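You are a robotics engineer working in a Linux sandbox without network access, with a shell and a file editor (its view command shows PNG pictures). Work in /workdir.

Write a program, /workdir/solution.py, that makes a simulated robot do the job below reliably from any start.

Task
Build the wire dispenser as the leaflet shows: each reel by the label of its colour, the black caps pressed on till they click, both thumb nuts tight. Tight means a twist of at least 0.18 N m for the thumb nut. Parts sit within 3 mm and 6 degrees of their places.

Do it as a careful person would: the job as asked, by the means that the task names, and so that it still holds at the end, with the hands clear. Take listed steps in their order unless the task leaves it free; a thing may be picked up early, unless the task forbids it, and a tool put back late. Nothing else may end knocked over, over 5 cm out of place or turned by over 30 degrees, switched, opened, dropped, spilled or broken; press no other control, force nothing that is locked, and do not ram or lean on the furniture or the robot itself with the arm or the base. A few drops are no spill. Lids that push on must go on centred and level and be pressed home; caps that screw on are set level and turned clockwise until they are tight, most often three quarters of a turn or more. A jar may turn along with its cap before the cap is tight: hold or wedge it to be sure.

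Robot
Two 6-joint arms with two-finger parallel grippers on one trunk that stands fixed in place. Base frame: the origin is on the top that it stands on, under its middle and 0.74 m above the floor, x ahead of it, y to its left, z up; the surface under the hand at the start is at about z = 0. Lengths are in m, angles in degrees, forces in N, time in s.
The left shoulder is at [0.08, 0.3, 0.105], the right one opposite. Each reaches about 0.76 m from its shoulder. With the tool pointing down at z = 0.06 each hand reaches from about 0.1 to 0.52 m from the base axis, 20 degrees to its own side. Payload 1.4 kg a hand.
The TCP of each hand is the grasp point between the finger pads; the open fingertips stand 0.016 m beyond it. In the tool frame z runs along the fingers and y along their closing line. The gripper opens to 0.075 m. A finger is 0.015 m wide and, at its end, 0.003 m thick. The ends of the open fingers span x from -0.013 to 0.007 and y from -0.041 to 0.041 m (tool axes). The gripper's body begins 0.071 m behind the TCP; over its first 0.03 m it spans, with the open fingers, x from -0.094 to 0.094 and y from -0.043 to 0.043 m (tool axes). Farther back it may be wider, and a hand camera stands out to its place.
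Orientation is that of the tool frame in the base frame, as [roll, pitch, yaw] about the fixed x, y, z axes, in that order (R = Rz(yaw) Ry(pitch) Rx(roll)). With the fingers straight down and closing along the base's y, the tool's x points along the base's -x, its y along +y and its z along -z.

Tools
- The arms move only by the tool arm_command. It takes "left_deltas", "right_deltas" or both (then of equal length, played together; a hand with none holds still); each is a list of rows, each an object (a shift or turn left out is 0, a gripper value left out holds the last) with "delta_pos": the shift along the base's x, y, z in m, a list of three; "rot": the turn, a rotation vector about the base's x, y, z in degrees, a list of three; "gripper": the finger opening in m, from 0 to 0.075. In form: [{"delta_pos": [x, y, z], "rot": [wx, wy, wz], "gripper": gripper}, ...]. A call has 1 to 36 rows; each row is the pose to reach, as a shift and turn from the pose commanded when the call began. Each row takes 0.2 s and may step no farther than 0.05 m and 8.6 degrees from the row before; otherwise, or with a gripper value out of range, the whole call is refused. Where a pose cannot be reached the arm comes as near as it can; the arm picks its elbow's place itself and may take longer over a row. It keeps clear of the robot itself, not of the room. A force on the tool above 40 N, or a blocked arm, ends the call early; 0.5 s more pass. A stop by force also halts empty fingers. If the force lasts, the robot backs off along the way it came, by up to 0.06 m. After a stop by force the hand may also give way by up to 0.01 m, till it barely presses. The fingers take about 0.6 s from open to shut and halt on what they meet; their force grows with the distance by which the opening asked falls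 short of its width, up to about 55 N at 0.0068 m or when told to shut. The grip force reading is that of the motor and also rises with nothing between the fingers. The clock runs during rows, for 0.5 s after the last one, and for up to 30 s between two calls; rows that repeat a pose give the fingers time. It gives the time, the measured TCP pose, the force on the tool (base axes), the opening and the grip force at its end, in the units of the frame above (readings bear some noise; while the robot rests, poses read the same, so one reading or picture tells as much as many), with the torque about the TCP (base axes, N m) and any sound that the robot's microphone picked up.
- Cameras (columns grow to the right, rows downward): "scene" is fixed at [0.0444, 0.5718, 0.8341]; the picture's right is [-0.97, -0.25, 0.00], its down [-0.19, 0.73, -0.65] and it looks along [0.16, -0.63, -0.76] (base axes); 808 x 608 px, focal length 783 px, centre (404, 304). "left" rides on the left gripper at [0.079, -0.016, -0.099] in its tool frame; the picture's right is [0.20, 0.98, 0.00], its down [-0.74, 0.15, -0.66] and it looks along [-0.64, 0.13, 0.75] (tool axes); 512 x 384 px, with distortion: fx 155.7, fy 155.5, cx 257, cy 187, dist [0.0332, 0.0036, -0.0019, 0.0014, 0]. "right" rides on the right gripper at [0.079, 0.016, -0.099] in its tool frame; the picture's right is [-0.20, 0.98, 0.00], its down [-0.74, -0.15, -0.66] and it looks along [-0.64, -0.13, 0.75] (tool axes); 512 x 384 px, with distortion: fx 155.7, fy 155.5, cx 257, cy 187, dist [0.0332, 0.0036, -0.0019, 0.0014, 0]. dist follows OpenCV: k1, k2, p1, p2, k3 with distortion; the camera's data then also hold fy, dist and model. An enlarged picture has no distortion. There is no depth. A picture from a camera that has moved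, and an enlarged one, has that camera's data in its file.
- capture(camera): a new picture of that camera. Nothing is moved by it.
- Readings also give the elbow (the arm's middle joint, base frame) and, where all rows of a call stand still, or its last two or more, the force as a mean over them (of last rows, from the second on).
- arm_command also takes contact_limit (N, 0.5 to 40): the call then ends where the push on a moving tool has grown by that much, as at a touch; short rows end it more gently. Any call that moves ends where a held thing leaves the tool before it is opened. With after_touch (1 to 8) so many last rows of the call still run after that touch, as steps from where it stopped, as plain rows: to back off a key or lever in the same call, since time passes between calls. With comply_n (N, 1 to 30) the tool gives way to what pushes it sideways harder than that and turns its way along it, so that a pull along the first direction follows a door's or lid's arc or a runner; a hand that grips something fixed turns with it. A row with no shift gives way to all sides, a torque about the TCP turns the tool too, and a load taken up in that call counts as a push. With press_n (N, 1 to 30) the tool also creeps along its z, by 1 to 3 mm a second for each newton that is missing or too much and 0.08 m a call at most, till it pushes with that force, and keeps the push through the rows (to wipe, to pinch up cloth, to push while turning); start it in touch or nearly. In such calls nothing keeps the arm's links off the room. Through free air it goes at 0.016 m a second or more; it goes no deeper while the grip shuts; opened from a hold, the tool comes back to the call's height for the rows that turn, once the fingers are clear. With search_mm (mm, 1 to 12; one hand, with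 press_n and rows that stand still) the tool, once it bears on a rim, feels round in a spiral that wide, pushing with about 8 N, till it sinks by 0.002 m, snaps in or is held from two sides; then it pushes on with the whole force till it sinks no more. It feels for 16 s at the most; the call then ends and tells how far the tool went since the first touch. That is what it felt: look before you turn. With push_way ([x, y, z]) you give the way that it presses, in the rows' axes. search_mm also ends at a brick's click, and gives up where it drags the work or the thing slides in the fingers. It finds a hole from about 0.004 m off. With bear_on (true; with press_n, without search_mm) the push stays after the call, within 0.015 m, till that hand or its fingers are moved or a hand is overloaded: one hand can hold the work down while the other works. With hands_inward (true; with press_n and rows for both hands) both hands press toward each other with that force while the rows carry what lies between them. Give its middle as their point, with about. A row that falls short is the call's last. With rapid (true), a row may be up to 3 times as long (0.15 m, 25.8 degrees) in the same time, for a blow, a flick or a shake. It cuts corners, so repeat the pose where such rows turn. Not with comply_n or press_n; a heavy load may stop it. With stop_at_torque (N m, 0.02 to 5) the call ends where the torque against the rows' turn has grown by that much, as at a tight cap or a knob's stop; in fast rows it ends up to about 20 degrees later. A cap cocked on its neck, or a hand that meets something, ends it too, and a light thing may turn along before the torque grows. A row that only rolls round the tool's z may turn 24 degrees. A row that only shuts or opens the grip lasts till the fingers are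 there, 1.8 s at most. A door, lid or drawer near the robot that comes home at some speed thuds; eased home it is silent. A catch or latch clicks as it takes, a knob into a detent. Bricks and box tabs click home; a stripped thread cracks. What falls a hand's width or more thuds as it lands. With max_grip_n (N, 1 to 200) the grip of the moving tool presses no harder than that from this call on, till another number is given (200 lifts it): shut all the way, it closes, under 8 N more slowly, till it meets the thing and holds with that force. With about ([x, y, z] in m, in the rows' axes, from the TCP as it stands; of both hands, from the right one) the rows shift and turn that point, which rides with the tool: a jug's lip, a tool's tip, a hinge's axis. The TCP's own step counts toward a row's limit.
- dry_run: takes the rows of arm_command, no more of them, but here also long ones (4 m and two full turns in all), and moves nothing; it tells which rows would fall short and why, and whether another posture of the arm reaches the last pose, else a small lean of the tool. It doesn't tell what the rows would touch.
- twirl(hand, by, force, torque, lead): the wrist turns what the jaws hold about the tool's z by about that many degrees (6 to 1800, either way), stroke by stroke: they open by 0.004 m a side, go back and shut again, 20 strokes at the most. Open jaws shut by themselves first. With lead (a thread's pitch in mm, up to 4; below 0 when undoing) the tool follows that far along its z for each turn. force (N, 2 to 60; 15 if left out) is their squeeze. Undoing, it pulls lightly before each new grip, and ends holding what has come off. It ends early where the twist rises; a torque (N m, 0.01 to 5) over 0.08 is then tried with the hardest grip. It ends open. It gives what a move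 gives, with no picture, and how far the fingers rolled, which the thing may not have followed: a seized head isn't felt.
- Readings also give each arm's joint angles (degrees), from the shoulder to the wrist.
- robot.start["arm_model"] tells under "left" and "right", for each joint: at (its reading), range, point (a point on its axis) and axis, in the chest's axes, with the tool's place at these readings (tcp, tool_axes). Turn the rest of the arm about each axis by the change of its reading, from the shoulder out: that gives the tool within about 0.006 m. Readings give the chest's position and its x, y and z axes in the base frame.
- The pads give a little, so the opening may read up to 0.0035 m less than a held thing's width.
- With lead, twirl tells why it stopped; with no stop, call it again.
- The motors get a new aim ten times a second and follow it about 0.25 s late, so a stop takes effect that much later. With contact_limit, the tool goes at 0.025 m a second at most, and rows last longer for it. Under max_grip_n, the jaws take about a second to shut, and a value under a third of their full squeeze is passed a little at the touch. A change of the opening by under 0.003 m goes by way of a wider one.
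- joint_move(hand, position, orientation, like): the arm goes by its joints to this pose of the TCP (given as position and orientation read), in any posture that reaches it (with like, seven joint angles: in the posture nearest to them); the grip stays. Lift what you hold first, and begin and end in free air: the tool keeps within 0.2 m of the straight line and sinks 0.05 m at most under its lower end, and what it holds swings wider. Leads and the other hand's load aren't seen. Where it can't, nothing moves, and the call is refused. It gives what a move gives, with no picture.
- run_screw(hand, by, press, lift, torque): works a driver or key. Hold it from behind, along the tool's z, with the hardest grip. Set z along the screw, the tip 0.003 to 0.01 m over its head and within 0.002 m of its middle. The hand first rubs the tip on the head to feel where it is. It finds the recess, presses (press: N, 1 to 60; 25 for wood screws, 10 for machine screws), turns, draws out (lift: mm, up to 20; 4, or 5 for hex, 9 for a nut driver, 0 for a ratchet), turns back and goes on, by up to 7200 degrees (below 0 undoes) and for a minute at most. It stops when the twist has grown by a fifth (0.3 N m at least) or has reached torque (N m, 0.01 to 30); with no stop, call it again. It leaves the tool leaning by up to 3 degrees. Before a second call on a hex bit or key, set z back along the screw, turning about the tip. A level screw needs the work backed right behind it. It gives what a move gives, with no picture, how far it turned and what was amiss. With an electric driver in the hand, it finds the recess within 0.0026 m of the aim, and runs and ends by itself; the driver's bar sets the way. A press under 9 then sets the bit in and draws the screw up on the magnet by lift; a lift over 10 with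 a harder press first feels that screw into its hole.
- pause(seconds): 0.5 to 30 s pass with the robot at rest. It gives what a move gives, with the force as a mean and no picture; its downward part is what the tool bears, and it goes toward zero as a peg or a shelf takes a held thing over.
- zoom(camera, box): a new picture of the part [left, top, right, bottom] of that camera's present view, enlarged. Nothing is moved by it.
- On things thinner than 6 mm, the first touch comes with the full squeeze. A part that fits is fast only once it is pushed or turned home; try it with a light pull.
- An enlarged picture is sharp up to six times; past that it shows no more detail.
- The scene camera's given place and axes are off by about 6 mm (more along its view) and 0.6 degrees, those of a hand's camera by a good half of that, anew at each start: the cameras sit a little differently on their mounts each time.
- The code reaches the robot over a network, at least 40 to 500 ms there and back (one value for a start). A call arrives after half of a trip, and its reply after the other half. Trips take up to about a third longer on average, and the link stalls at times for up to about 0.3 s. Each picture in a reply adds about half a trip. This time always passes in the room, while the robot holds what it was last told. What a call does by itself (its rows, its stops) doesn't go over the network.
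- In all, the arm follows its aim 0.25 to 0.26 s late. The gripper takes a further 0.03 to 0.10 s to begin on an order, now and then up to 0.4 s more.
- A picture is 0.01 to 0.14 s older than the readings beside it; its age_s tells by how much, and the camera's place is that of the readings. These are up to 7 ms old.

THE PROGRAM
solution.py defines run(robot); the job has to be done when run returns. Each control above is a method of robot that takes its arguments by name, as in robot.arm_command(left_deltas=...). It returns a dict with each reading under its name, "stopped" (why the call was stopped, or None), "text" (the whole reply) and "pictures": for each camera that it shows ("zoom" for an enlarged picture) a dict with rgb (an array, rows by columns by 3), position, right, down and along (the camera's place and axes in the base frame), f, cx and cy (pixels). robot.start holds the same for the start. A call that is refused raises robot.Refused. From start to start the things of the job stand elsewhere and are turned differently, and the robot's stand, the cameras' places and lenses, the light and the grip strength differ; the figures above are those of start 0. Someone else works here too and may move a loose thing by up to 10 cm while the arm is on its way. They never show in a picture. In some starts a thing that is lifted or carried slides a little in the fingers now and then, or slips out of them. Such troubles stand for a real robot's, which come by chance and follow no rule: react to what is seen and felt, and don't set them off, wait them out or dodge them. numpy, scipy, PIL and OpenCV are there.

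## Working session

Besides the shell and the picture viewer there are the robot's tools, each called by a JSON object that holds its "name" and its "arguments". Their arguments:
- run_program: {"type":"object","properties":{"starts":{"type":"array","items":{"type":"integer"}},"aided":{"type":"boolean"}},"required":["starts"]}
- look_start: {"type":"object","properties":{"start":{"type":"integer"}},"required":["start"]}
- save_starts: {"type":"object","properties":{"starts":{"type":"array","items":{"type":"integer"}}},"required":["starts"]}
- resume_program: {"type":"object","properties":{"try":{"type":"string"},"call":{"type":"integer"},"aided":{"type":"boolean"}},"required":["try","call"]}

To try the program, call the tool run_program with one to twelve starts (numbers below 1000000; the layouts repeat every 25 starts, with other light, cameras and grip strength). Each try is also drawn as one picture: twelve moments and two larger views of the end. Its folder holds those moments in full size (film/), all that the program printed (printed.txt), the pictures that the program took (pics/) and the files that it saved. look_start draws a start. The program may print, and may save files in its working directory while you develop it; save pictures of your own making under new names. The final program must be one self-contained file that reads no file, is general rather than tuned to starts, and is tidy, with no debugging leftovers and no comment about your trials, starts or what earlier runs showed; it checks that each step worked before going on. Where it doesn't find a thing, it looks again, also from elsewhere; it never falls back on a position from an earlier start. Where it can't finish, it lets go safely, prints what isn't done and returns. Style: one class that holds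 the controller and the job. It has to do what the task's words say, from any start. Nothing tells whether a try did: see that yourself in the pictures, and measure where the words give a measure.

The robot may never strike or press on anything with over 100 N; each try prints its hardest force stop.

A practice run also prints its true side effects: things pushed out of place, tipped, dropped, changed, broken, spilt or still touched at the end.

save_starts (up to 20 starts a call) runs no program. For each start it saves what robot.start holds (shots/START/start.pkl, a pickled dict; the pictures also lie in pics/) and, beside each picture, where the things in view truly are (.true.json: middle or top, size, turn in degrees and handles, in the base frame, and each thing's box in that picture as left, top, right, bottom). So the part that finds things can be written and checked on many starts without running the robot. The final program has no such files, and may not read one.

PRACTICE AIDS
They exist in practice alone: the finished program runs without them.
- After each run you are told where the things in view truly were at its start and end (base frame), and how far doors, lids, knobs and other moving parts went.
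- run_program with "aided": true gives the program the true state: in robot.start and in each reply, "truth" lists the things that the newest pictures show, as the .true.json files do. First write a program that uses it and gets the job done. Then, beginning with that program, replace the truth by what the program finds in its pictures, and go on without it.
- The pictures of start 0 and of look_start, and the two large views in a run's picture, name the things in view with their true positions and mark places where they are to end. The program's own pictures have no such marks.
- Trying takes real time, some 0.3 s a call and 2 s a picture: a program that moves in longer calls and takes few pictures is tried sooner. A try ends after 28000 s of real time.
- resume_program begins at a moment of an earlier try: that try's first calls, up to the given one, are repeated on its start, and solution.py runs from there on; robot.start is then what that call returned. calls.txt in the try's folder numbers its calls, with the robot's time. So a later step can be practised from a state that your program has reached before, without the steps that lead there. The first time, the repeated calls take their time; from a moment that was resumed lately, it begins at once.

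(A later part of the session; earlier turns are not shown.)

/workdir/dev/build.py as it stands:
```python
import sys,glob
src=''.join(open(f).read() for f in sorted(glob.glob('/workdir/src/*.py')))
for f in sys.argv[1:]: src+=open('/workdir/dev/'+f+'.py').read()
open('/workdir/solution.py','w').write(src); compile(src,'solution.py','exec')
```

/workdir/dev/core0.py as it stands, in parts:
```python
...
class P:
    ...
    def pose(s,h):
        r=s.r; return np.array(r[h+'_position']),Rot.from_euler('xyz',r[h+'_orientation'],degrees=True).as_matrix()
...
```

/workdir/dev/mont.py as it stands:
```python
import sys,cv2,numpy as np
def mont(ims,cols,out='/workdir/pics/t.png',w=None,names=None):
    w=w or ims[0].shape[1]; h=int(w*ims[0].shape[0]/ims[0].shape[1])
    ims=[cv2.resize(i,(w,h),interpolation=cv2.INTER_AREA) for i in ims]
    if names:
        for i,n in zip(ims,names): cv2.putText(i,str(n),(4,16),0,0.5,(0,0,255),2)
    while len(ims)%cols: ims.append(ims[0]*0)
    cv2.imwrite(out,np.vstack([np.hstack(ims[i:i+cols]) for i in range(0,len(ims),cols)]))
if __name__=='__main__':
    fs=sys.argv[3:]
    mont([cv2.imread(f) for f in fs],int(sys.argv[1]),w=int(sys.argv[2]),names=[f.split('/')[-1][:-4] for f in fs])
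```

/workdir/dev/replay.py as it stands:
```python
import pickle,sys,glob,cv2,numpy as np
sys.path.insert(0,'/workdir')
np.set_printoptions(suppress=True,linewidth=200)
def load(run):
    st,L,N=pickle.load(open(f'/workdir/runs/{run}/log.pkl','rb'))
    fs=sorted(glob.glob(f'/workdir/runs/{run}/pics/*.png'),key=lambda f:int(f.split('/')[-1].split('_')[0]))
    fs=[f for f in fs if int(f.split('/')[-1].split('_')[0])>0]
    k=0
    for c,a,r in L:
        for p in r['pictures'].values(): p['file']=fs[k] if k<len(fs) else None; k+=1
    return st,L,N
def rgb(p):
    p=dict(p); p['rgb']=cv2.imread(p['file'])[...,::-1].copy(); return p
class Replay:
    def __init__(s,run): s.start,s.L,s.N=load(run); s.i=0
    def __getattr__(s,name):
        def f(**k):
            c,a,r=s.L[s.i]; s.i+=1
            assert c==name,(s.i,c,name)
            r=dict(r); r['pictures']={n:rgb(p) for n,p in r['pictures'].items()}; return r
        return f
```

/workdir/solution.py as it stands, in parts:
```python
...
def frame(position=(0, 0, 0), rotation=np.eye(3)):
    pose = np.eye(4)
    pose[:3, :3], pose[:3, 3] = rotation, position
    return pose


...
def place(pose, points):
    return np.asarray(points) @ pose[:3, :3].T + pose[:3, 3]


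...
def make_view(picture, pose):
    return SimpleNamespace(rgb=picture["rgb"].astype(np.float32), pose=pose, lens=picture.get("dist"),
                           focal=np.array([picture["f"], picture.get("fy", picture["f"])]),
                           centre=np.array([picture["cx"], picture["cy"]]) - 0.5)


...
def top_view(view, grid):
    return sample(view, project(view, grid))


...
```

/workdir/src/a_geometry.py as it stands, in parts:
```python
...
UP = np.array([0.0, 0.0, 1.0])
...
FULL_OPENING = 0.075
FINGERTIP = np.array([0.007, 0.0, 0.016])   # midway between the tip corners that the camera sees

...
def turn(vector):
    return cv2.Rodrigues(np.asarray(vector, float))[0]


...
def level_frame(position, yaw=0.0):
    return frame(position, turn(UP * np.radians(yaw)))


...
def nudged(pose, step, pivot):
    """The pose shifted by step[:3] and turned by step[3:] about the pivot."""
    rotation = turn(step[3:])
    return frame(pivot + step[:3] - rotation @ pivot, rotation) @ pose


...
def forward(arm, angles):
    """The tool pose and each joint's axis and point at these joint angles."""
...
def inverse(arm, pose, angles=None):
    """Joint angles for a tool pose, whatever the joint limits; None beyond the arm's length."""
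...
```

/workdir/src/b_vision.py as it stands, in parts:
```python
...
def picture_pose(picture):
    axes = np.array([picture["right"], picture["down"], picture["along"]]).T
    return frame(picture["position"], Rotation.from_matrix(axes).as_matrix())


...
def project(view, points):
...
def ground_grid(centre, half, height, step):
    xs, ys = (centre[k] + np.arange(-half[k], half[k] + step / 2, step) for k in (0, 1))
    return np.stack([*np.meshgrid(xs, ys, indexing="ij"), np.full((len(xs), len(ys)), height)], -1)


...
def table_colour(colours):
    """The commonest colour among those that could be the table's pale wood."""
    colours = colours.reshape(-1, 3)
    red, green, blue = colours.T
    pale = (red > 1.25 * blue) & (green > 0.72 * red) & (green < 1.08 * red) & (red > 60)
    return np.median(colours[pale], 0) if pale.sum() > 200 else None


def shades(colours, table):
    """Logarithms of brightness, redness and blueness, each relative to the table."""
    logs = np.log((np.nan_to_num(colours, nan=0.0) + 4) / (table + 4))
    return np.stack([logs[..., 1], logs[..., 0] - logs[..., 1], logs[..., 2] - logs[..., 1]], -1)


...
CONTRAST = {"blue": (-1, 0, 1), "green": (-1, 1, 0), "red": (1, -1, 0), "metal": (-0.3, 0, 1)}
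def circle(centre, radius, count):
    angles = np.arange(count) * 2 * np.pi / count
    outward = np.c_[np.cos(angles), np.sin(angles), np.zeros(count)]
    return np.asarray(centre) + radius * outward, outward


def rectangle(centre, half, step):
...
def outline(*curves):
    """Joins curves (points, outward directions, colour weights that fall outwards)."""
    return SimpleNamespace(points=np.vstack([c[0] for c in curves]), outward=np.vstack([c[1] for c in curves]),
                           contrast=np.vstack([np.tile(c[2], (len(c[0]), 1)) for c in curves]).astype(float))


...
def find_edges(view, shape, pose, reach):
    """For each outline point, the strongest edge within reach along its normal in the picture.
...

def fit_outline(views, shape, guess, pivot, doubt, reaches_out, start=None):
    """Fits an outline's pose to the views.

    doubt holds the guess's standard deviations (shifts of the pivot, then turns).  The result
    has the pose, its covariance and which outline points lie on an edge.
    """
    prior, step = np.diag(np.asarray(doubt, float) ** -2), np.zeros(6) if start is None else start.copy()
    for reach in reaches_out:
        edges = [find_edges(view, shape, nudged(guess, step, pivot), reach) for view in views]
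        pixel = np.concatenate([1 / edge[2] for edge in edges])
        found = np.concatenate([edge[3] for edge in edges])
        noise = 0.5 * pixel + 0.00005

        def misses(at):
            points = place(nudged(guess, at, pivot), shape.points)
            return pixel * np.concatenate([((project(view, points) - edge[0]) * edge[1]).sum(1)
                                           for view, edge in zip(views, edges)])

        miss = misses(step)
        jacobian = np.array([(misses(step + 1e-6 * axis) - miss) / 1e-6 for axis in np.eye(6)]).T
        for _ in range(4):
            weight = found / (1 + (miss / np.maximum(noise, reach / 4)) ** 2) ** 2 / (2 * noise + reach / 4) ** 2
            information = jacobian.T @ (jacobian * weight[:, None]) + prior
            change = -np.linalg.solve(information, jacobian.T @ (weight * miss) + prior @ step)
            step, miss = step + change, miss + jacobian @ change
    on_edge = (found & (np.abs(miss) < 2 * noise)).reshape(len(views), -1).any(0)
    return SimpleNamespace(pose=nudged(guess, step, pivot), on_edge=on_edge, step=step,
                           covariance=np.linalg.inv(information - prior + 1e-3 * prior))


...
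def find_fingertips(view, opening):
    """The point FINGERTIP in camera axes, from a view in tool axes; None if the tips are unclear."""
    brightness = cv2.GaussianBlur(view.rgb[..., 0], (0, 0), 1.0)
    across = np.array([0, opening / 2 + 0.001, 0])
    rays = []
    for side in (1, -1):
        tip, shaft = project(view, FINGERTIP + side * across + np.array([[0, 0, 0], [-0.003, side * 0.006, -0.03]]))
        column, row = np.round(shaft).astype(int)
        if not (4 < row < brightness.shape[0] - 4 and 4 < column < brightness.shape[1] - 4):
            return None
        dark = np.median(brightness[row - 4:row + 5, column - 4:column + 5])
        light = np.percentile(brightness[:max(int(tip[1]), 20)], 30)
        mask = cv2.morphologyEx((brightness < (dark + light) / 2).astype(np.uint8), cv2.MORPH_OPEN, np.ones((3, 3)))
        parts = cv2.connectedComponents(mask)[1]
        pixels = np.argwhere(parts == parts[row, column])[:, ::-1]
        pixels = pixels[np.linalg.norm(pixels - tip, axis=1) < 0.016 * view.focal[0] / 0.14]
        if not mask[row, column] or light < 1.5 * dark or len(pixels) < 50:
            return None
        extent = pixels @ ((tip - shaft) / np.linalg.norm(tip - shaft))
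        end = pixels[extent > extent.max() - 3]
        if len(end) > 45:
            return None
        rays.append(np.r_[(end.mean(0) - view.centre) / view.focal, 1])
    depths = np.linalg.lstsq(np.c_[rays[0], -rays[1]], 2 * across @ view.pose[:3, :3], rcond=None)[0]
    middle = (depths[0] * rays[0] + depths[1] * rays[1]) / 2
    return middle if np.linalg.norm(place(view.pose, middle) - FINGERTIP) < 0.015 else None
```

View /workdir/pics/t.png

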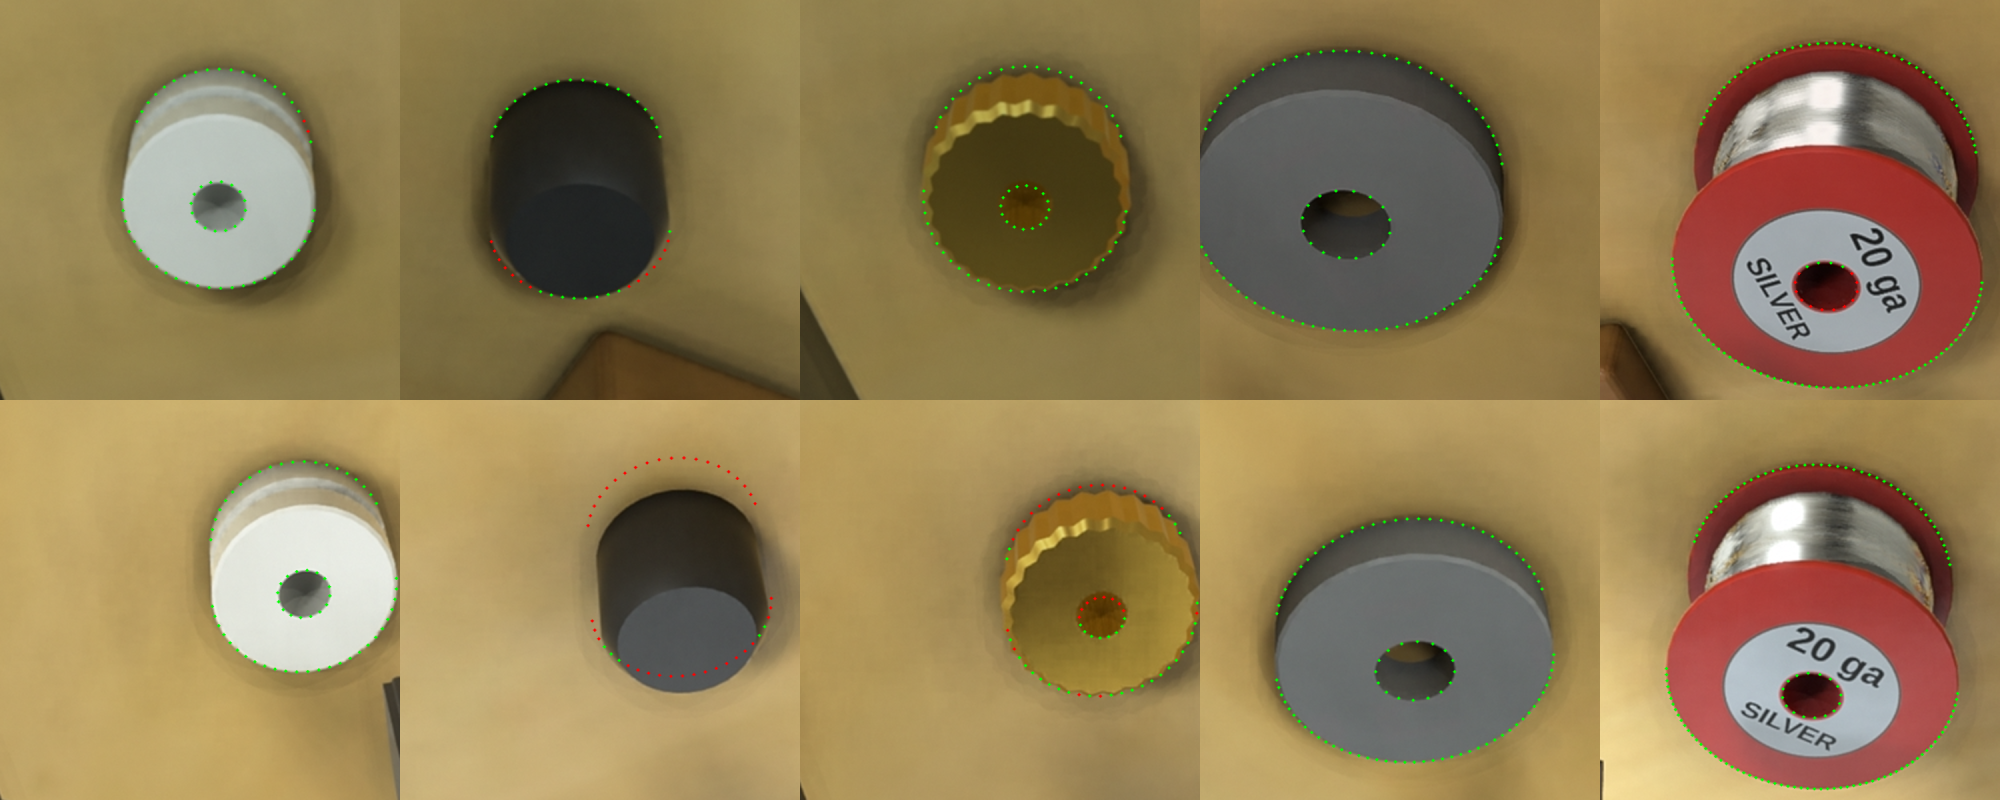

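```bash
cd /workdir && python3 - <<'E'
import sys; sys.path.insert(0,'/workdir/dev')
from replay import *
from mont import mont
ims=[]
for n,sel in ((7,('down cap','held cap','table nut')),(21,('down cap','down nut','held nut'))):
    st,L,N=load(f'007_start{n}'); done=set()
    for x in N[1:]:
        key=x['what']+' '+x['name']
        if key in sel and key not in done:
            done.add(key)
            p=list(L[x['call']-1][2]['pictures'].values())[0]; im=cv2.imread(p['file'])[50:310,130:430] if key!='table nut' else cv2.imread(p['file'])[50:310,180:480]
            ims.append(cv2.resize((255*(im/255.)**.6).astype(np.uint8),None,fx=2.2,fy=2.2,interpolation=cv2.INTER_CUBIC))
mont(ims,3)
E
```

```text
(no output)
```

View /workdir/pics/t.png

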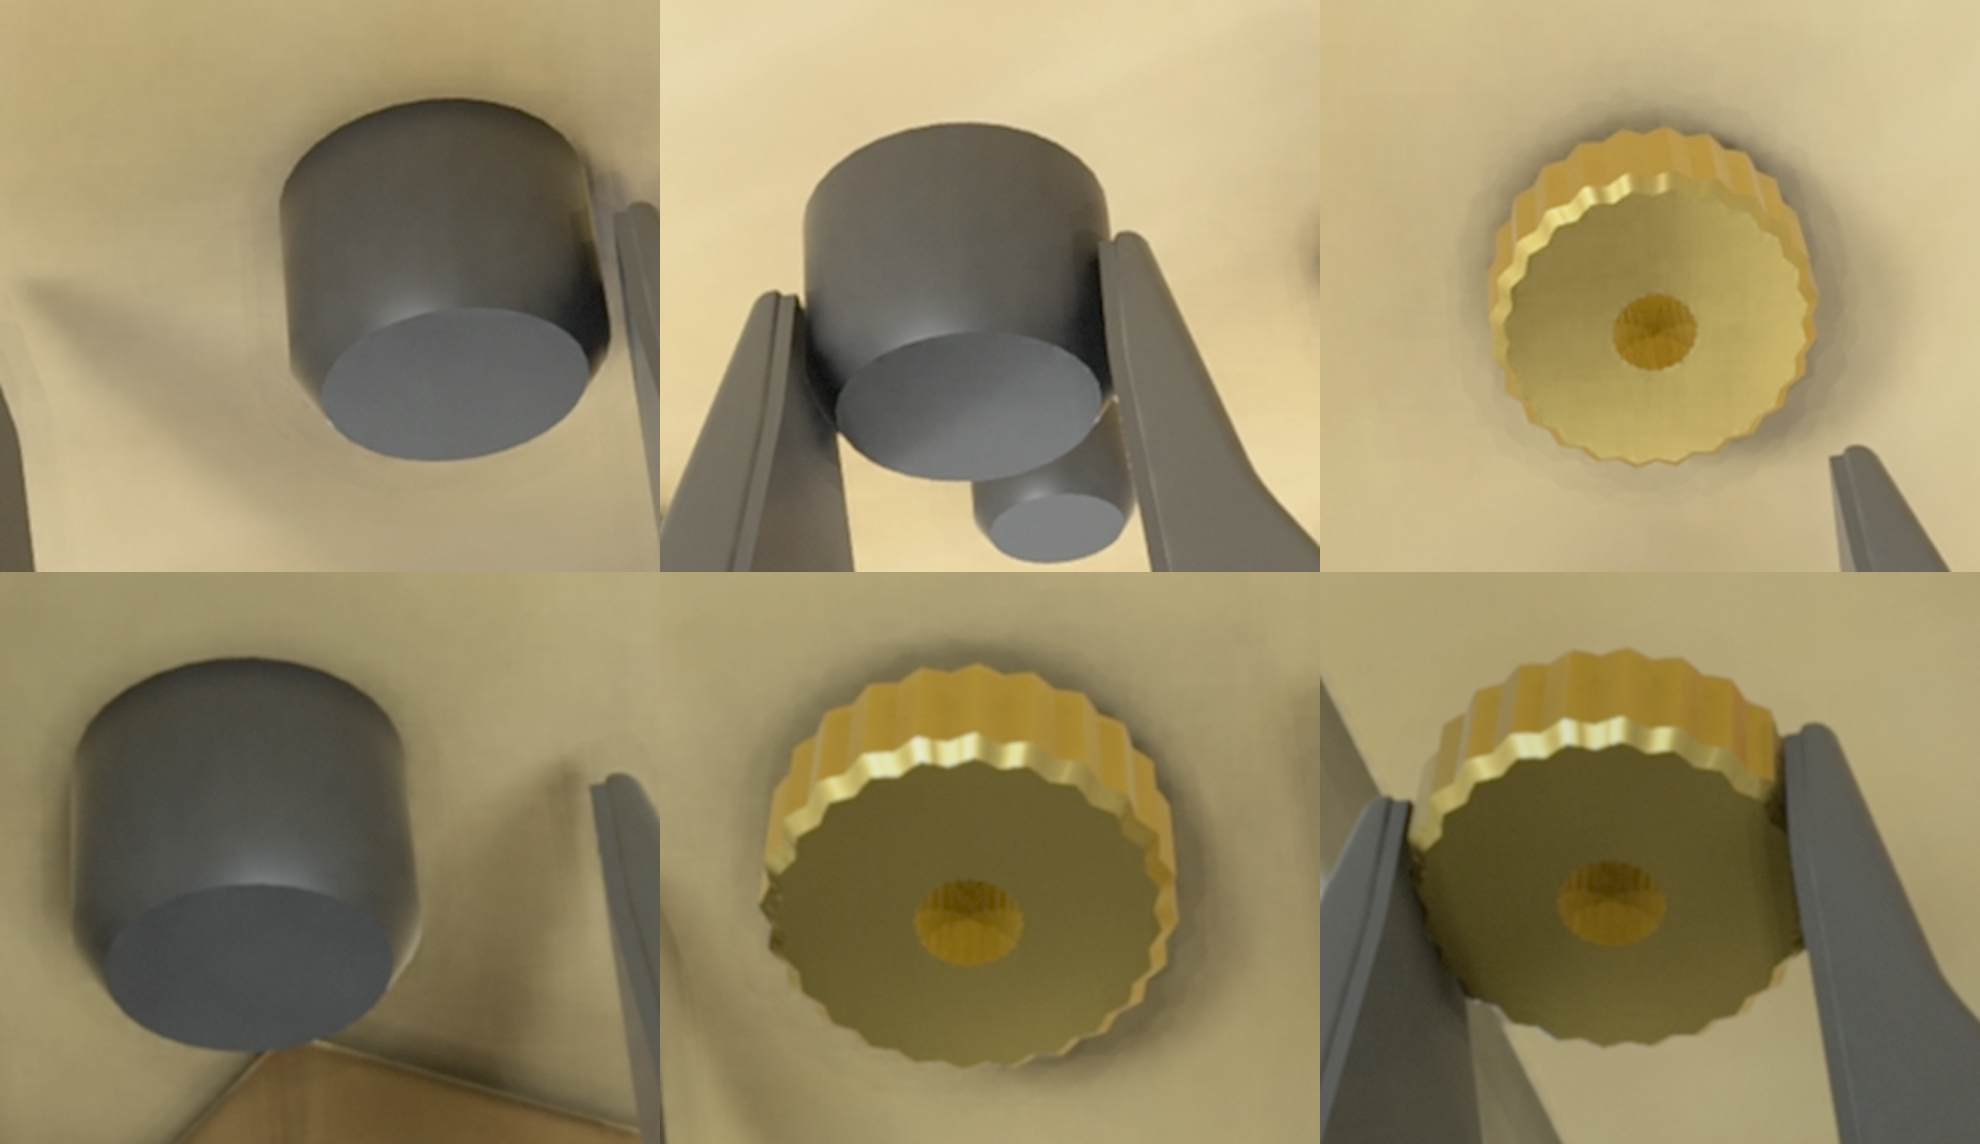

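```bash
cd /workdir && cat > dev/t17.py <<'E'
import sys; sys.path.insert(0,'/workdir/dev')
from replay import *
import solution as S
from mont import mont
CAL=pickle.load(open('dev/cal007.pkl','rb'))
out=pickle.load(open('dev/sight007.pkl','rb'))
ims=[]
for n in (21,7,8):
    st,L,N=load(f'007_start{n}'); B,A,arms=CAL[n]; tips=out[n][4]
    for h,sg in (('right',-1),('left',1)):
        p=[list(r['pictures'].values())[0] for c,a,r in L if c=='zoom' and a['camera']==h and a['box']==[176,130,336,250]][1]
        t=tips[h]*1.031; m=A[h][1]; print(n,h,(S.place(m,t)*1e3).round(1))
        m=S.frame(np.array([.0018,0,.0155])-S.place(m,t))@m
        v=S.make_view(rgb(p),m)
        X,Z=np.meshgrid(np.arange(-.02,.02,.0001),np.arange(-.03,.02,.0001))
        im=np.nan_to_num(S.top_view(v,np.stack([X,X*0+sg*.0375,Z],-1)))[...,::-1]
        im=(255*(im/255)**.5).astype(np.uint8).copy()
        for k in range(0,500,50): cv2.line(im,(0,k),(400,k),(0,0,255) if k==300 else (0,160,0)); cv2.line(im,(k,0),(k,500),(0,0,255) if k==200 else (0,160,0))
        ims.append(im)
mont(ims,6,w=330)
E
python3 dev/t17.py
```

```text
21 right [ 2.2 -0.8 14.7]
21 left [ 2.3  0.4 16.2]
7 right [ 2.3 -0.5 15.3]
7 left [ 1.   0.7 13.7]
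8 right [ 2.5 -1.1 14.3]
8 left [ 1.9 -0.5 14. ]
```

View /workdir/pics/t.png

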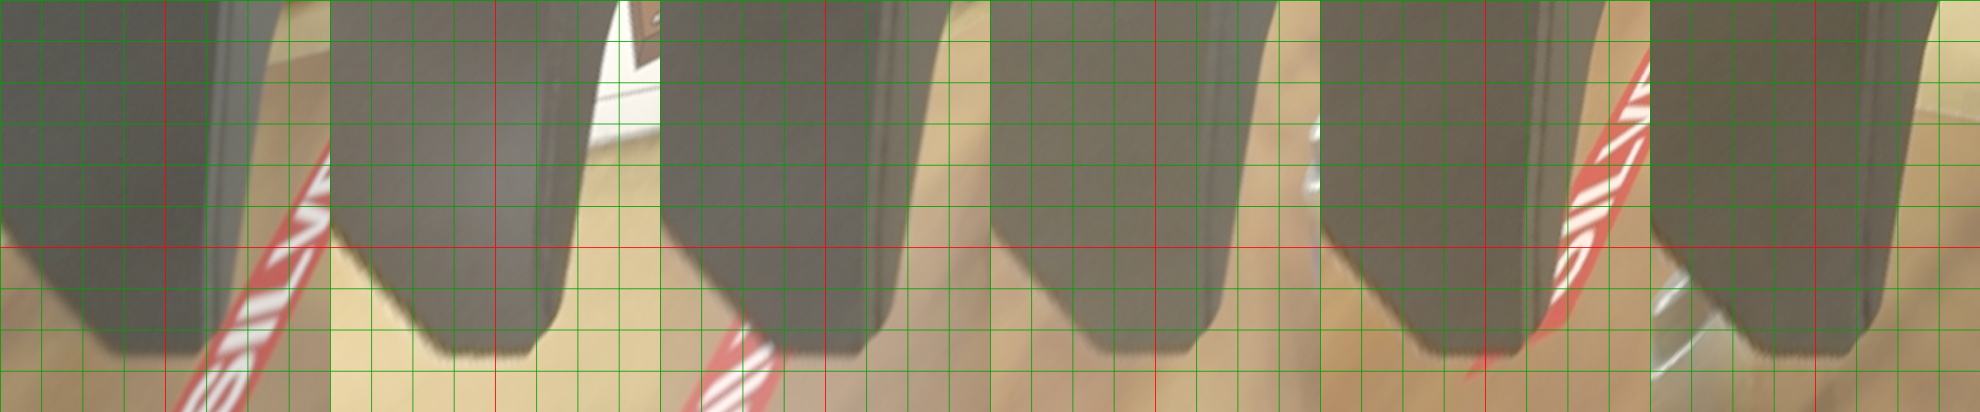

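```bash
cd /workdir
cat > src/c_parts.py <<'E'
# ---------------------------------------------------------------- finding the loose parts

def part_kind(name, profile, hole, shade, contrast, **more):
    """A part's frame lies in the middle of its underside.

    profile holds its corners (radius, height) in millimetres, shade the limits of its colour.
    """
    profile = np.array(profile) / 1000
    fields = dict(length=0.0, rest=0.0, rough=0.0, tip_height=0.002, holes=[(0.0, 0.0)])
    return SimpleNamespace(name=name, profile=profile, radius=profile[:, 0].max(), height=profile[:, 1].max(),
                           hole=hole, shade=np.array(shade).T, contrast=contrast, **{**fields, **more})


BARE_TABLE = np.array([(-1.3, 0.6), (-0.11, 0.14), (-0.22, 0.2)]).T
ANY_WOOD = np.array([(-2.2, 0.6), (-0.11, 0.55), (-0.25, 0.28)]).T
WASHER = part_kind("felt washer", [(20, 0.5), (20, 7.5), (19.4, 8)], 0.0057,
                   [(-1.4, 0.1), (-0.42, -0.04), (0.24, 0.8)], (-1, 0, 1), tip_height=0.0015)
CAP = part_kind("black cap", [(11, 0.3), (11, 12.5), (8.9, 16)], 0.0,
                [(-4, -0.45), (-0.45, 0.05), (0.12, 0.9)], (-1, 0, 0.7), tip_height=0.0035)
ROLLER = part_kind("nylon roller", [(12, 0.5), (12, 13.5), (11.5, 14)], 0.0034,
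                   [(-0.35, 1.2), (-0.34, -0.02), (0.2, 0.7)], (-0.5, 0, 1))
NUT = part_kind("thumb nut", [(12.6, 0.8), (12.6, 13), (11.7, 14)], 0.003,
                [(-1.2, 0.6), (-0.12, 0.3), (-3, -0.24)], (0.5, 0, -1), rough=0.0003, tip_height=0.003)
GUARD = part_kind("guard", [(17, 0.3), (17, 5.7), (16.7, 6)], 0.0035, [(-1.5, 0.2), (0.26, 0.9), (-3, -0.16)], (1, -0.5, -1),
                  length=0.156, rest=0.012, tip_height=0.0003, holes=[(0.062, 0.0), (-0.062, 0.0)])
REELS = {colour: part_kind(colour + " reel", [(28, 0.3), (28, 29.7), (27.7, 30)], 0.0057, [(-2.5, 0.6), *shade], CONTRAST[colour])
         for colour, shade in (("blue", [(-2, -0.33), (0.75, 3)]), ("green", [(-2, -0.48), (-1, 0.45)]), ("red", [(0.52, 3), (0.05, 1)]))}


def rim(kind, step):
    if kind.length:
        return rectangle((0, 0, 0), (kind.length / 2, kind.radius), 2 * step)
    return circle((0, 0, 0), kind.radius, max(int(2 * np.pi * kind.radius / step), 16))


def likeness(limits, colours, table):
    """How well each colour lies within the limits of shade, from 0 to 1."""
    shade, softness = shades(colours, table), np.array([0.3, 0.1, 0.14])
    margin = np.minimum(shade - limits[0], limits[1] - shade) / softness
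    return (np.clip(0.5 + margin, 0, 1).prod(-1) * np.isfinite(colours[..., 0])).astype(np.float32)


def spot_parts(view, table, kind, centre, half, floor, step=0.002):
    """Places where a silhouette of the part's shape and colour stands on the floor, best first."""
    pad = int((max(kind.radius, kind.length / 2) + 0.012) / step)
    grids = [ground_grid(centre, np.add(half, pad * step), floor + z, step) for z in (0, kind.profile[1, 1])]
    layers = [top_view(view, grid) for grid in grids]
    alike = [likeness(kind.shade, colours, table) for colours in layers]
    ground = BARE_TABLE if floor == kind.rest else ANY_WOOD
    bottom, top = ((1 - like) * (0.5 + 0.5 * likeness(ground, colours, table)) for like, colours in zip(alike, layers))
    spots = grids[0][pad:-pad, pad:-pad]
    away = spots[..., :2] - view.pose[:2, 3]

    def at(image, offset):
        row, column = pad + np.round(offset[:2] / step).astype(int)
        return image[row:row + spots.shape[0], column:column + spots.shape[1]]

    scores = []
    yaws = np.arange(0, 180, 3) if kind.length else [0]
    for yaw in yaws if alike[1].max() > 0.5 else []:
        points, outward = (v @ turn(UP * np.radians(yaw)).T for v in rim(kind, 0.006))
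        total = 0
        for point, normal in zip(points, outward):
            inside = at(alike[1], point - 0.0025 * normal) + at(alike[1], point - 0.33 * kind.radius * normal)
            beyond = point + 0.003 * normal
            total += inside / 2 * np.where(away @ normal[:2] > 0, at(top, beyond), at(bottom, beyond))
        scores.append(total / len(points))
    found, best = [], np.max(scores, 0) if scores else np.zeros((1, 1))
    while best.max() > 0.4 and len(found) < 6:
        cell = np.unravel_index(best.argmax(), best.shape)
        near = np.linalg.norm(spots - spots[cell], axis=-1) < max(1.8 * kind.radius, kind.length / 2)
        middle = spots[near & (best > best[cell] - 0.05)].mean(0)
        yaw = yaws[np.argmax([score[cell] for score in scores])]
        found.append(SimpleNamespace(kind=kind, score=best[cell], pose=level_frame(middle, yaw)))
        best[near] = 0
    return found


def part_outline(kind, pose, camera, hidden=None):
    """The part's silhouette and holes as the camera sees them, less what hidden(points) marks."""
    eye = place(np.linalg.inv(pose), camera)
    points, outward = rim(kind, 0.0015)
    corners = points[:, None] + (kind.profile[:, :1] - kind.radius) * outward[:, None] + kind.profile[:, 1:] * UP
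    spread = ((corners - eye) * outward[:, None]).sum(-1) / (eye[2] - corners[..., 2])
    curves = [(corners[np.arange(len(points)), spread.argmax(1)], outward, kind.contrast)]
    if kind.hole:
        curves += [(*circle((x, y, kind.height), kind.hole, 16), (0, 0, 0)) for x, y in kind.holes]
    shape = outline(*curves)
    keep = slice(None) if hidden is None else ~hidden(place(pose, shape.points))
    return SimpleNamespace(**{name: values[keep] for name, values in vars(shape).items()})


def fit_part(views, kind, guess, doubt, hidden=None, reach=0.003):
    """Fits a part's pose; the result's share tells how much of its outline is truly there."""
    pivot, step = place(guess, (0, 0, kind.height / 2)), np.zeros(6)
    for reaches_out in ((reach, reach, 0.6 * reach), (0.0012, 0.0008, 0.0008)):
        shape = part_outline(kind, nudged(guess, step, pivot), views[0].pose[:3, 3], hidden)
        fit = fit_outline(views, shape, guess, pivot, doubt, reaches_out, step, kind.rough)
        step = fit.step
    fit.share = fit.on_edge.mean()
    return fit

E
python3 - <<'E'
p='/workdir/src/b_vision.py'; s=open(p).read()
s=s.replace("reaches_out, start=None):","reaches_out, start=None, rough=0.0):").replace("noise = 0.5 * pixel + 0.00005","noise = 0.5 * pixel + 0.00005 + rough")
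s=s.replace("opening / 2 + 0.001,","opening / 2 + 0.0022,")
open(p,'w').write(s)
p='/workdir/src/a_geometry.py'; s=open(p).read()
s=s.replace("np.array([0.007, 0.0, 0.016])","np.array([0.002, 0.0, 0.0155])")
open(p,'w').write(s)
E
python3 dev/build.py
cat > dev/t18.py <<'E'
import sys; sys.path.insert(0,'/workdir/dev')
from replay import *
import solution as S
from scipy.optimize import least_squares
CAL=pickle.load(open('dev/cal007.pkl','rb'))
K={'washer':S.WASHER,'cap':S.CAP,'roller':S.ROLLER,'nut':S.NUT,'reel':S.REELS['red']}
D={k:[] for k in K}
for n in (21,7,8,1):
    st,L,N=load(f'007_start{n}'); B,A,arms=CAL[n]; tab={}
    for c,a,r in L:
        if c=='capture' and a['camera'] not in tab:
            p=r['pictures'][a['camera']]; v=S.make_view(rgb(p),S.picture_pose(p))
            tab[a['camera']]=S.table_colour(S.top_view(v,S.ground_grid(p['position'],(.2,.3),0,.004)))
    for x in N[1:]:
        if x['what']=='held' or (x['what']=='down' and n!=21): continue
        h=x['hand']; p=list(L[x['call']-1][2]['pictures'].values())[0]; k=K[x['name']]
        if n==1 and x['name']=='reel': k=S.REELS['blue']
        rep=S.picture_pose(p)@np.linalg.inv(arms[h].given_mount); q=S.inverse(arms[h],rep)
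        tool=S.forward(arms[h],q+A[h][0])[0]; v=S.make_view(rgb(p),tool@A[h][1])
        F=S.spot_parts(v,tab[h],k,x['c'],(.03,.03),0,step=.001)
        if not F: continue
        f=S.fit_part([v],k,F[0].pose,[.005,.005,.005,1e-4,1e-4,1e-4])
        print(n,x['what'],x['name'],h,round(F[0].score,2),round(f.share,2),((f.pose-F[0].pose)[:3,3]*1e3).round(1))
        D[x['name']].append((v,k,f.pose))
for name,V in D.items():
    k=V[0][1]; prof0=k.profile.copy(); hole0=k.hole; x=np.zeros(4+3*len(V))
    def setp(kk,x):
        kk.profile=prof0+np.array([[0,x[0]],[0,x[1]],[x[2],0]]); kk.hole=hole0 and hole0+x[3]
    for it in range(3):
        E=[]
        for i,(v,kk,P) in enumerate(V):
            setp(kk,x); PP=S.frame(x[4+3*i:7+3*i])@P; E.append(S.find_edges(v,S.part_outline(kk,PP,v.pose[:3,3]),PP,.0008))
        def res(x):
            R=[]
            for i,((v,kk,P),e) in enumerate(zip(V,E)):
                setp(kk,x); PP=S.frame(x[4+3*i:7+3*i])@P; sh=S.part_outline(kk,PP,v.pose[:3,3])
                R.append(((S.project(v,S.place(PP,sh.points))-e[0])*e[1]).sum(1)/e[2]*e[3]/(.0001+kk.rough))
            return np.r_[np.concatenate(R),x[:4]/.001]
        r=least_squares(res,x,x_scale=1e-3,loss='soft_l1',diff_step=None); x=r.x
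    setp(k,x); print(name,(k.profile*1e3).round(2).tolist(),round(k.hole*1e3,2),'rms',np.median(abs(r.fun)).round(2),'z',[round((P[2,3]+x[6+3*i])*1e3,1) for i,(v,kk,P) in enumerate(V)])
E
python3 dev/t18.py
```

```text
21 table roller right 1.0 0.97 [ 1.5 -0.5 -2. ]
21 down roller right 1.0 0.94 [ 2.1 -0.7 -2.1]
21 table cap right 1.0 0.85 [-0.4 -0.3 -0.2]
21 down cap right 0.97 0.91 [-1.4 -0.7 -0.1]
21 table nut right 1.0 0.79 [-0.1  0.1  0.1]
21 down nut right 1.0 0.72 [-0.6 -0.3  0.3]
21 table washer left 1.0 1.0 [ 2.9  0.5 -2.4]
21 down washer left 1.0 1.0 [ 2.5  0.4 -1.6]
21 table reel left 1.0 0.92 [ 1.4 -0.5 -2. ]
21 down reel left 0.81 0.91 [ 1.5 -0.4 -1.3]
7 table roller right 1.0 1.0 [ 0.8 -0.9 -0.9]
7 table cap right 0.95 0.83 [ 1.8 -0.3 -2.2]
7 table nut right 1.0 0.9 [ 0.4 -0.3 -0.7]
7 table washer right 1.0 1.0 [ 0.7  0.8 -0.5]
7 table reel left 0.75 0.93 [-3.   1.7  3.7]
8 table roller right 1.0 0.97 [ 0.8  0.4 -0.7]
8 table cap right 1.0 0.76 [-0.7  0.3 -0.1]
8 table nut right 1.0 0.93 [ 0.9 -0.3 -1.4]
8 table washer left 1.0 0.99 [-1.   0.4  1.6]
8 table reel left 0.72 0.92 [0.  1.4 1.5]
1 table roller right 1.0 0.97 [ 2.2  0.2 -2.7]
1 table cap right 1.0 0.87 [-1.8  0.1  1.3]
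1 table nut right 1.0 0.96 [ 0.1 -0.1 -0.2]
1 table washer left 1.0 1.0 [ 0.4  0.1 -0.1]
1 table reel left 1.0 0.93 [-1.3 -0.4  0.5]
washer [[20.0, 0.45], [20.0, 7.41], [19.41, 8.0]] 5.76 rms 0.39 z [np.float64(-2.3), np.float64(-1.6), np.float64(-0.4), np.float64(1.7), np.float64(0.0)]
cap [[11.0, 0.13], [11.0, 11.81], [9.01, 16.0]] 0.0 rms 0.19 z [np.float64(-0.9), np.float64(-0.5), np.float64(-3.1), np.float64(-1.0), np.float64(0.8)]
roller [[12.0, 0.38], [12.0, 13.31], [11.43, 14.0]] 3.34 rms 0.29 z [np.float64(-1.8), np.float64(-1.9), np.float64(-0.6), np.float64(-0.5), np.float64(-2.5)]
nut [[12.6, 5.28], [12.6, 12.87], [11.63, 14.0]] 3.24 rms 0.27 z [np.float64(2.2), np.float64(0.2), np.float64(3.4), np.float64(2.2), np.float64(5.7)]
reel [[28.0, 0.3], [28.0, 29.35], [27.28, 30.0]] 6.17 rms 0.6 z [np.float64(-1.5), np.float64(-1.0), np.float64(4.3), np.float64(2.1), np.float64(1.1)]
```

```bash
cd /workdir && python3 - <<'E'
import sys; sys.path.insert(0,'/workdir/dev')
from replay import *
import solution as S
from mont import mont
L=pickle.load(open('runs/006_start1/log.pkl','rb'))
ims=[]
for c,a,r in L:
    if c=='zoom' and a['camera']=='scene':
        p=r['pictures']['zoom']; v=S.make_view(p,S.picture_pose(p))
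        for pt in ([.226,-.338,.007],[.428,-.284,.007],[.502,-.273,.015]):
            u=S.project(v,np.array(pt)).astype(int); R=45 if pt[0]<.5 else 130
            if R<u[0]<v.rgb.shape[1]-R and R<u[1]<v.rgb.shape[0]-R: ims.append(cv2.resize(p['rgb'][u[1]-R:u[1]+R,u[0]-R:u[0]+R,::-1],(450,450),interpolation=cv2.INTER_CUBIC))
print(len(ims)); mont(ims[:4],4)
E
```

```text
5
```

View /workdir/pics/t.png

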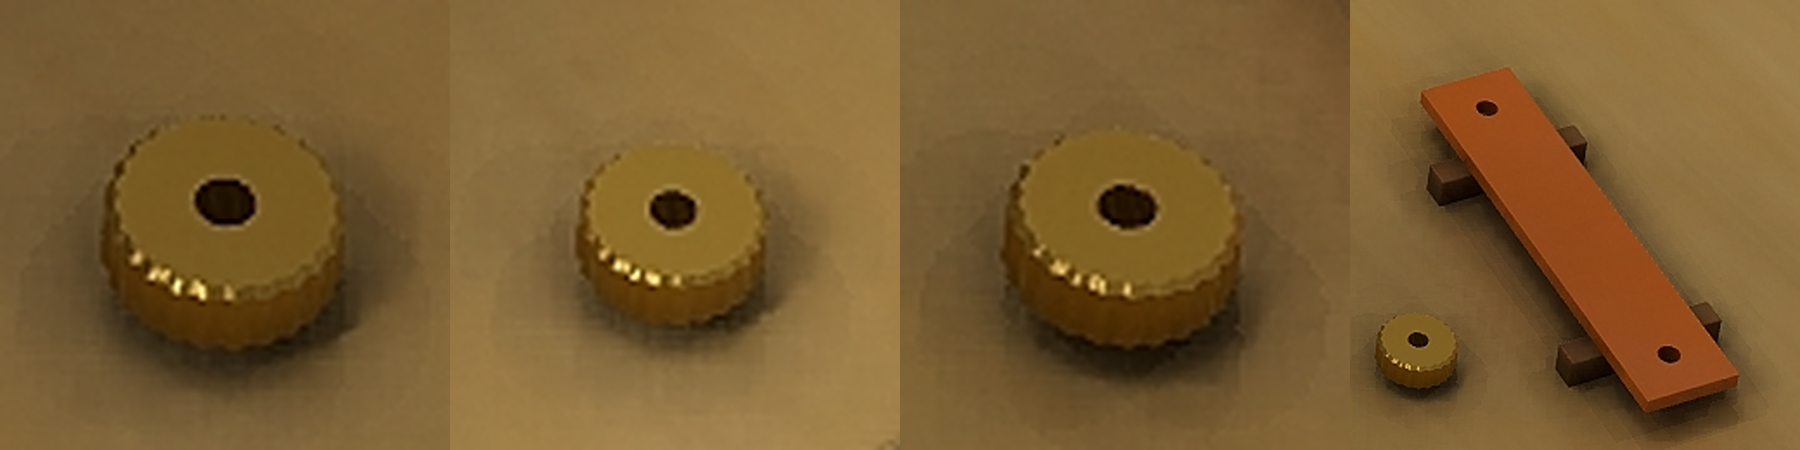

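```bash
cd /workdir && python3 - <<'E'
p='/workdir/src/c_parts.py'; s=open(p).read()
s=s.replace("[(12.6, 0.8), (12.6, 13), (11.7, 14)], 0.003,","[(12.9, 5.1), (12.9, 12.9), (11.9, 14)], 0.0033,")
s=s.replace("[(11, 0.3), (11, 12.5), (8.9, 16)]","[(11, 0.1), (11, 12), (9, 16)]").replace("(19.4, 8)], 0.0057","(19.4, 8)], 0.00575")
s=s.replace("[(12, 0.5), (12, 13.5), (11.5, 14)], 0.0034","[(12, 0.4), (12, 13.4), (11.4, 14)], 0.0033")
s=s.replace("[(28, 0.3), (28, 29.7), (27.7, 30)], 0.0057","[(28, 0.4), (28, 29.4), (27.4, 30)], 0.006")
open(p,'w').write(s)
E
python3 dev/build.py; python3 dev/t18.py | grep -E "nut|^reel|^cap"
```

```text
21 table nut right 1.0 1.0 [ 0.9 -0.4 -1.2]
21 down nut right 1.0 0.97 [ 1.5 -1.  -2. ]
7 table nut right 1.0 1.0 [ 0.  -0.1  0.3]
8 table nut right 1.0 1.0 [ 1.  -0.6 -1.3]
1 table nut right 1.0 1.0 [-1.   0.6  2.1]
cap [[11.0, 0.13], [11.0, 11.81], [9.01, 16.0]] 0.0 rms 0.19 z [np.float64(-0.9), np.float64(-0.5), np.float64(-3.1), np.float64(-1.0), np.float64(0.8)]
nut [[12.9, 5.15], [12.9, 12.8], [11.87, 14.0]] 3.31 rms 0.24 z [np.float64(-1.1), np.float64(-2.2), np.float64(0.5), np.float64(-1.4), np.float64(2.6)]
reel [[28.0, 0.31], [28.0, 29.34], [27.29, 30.0]] 6.17 rms 0.59 z [np.float64(-1.4), np.float64(-1.0), np.float64(4.3), np.float64(2.1), np.float64(1.1)]
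```

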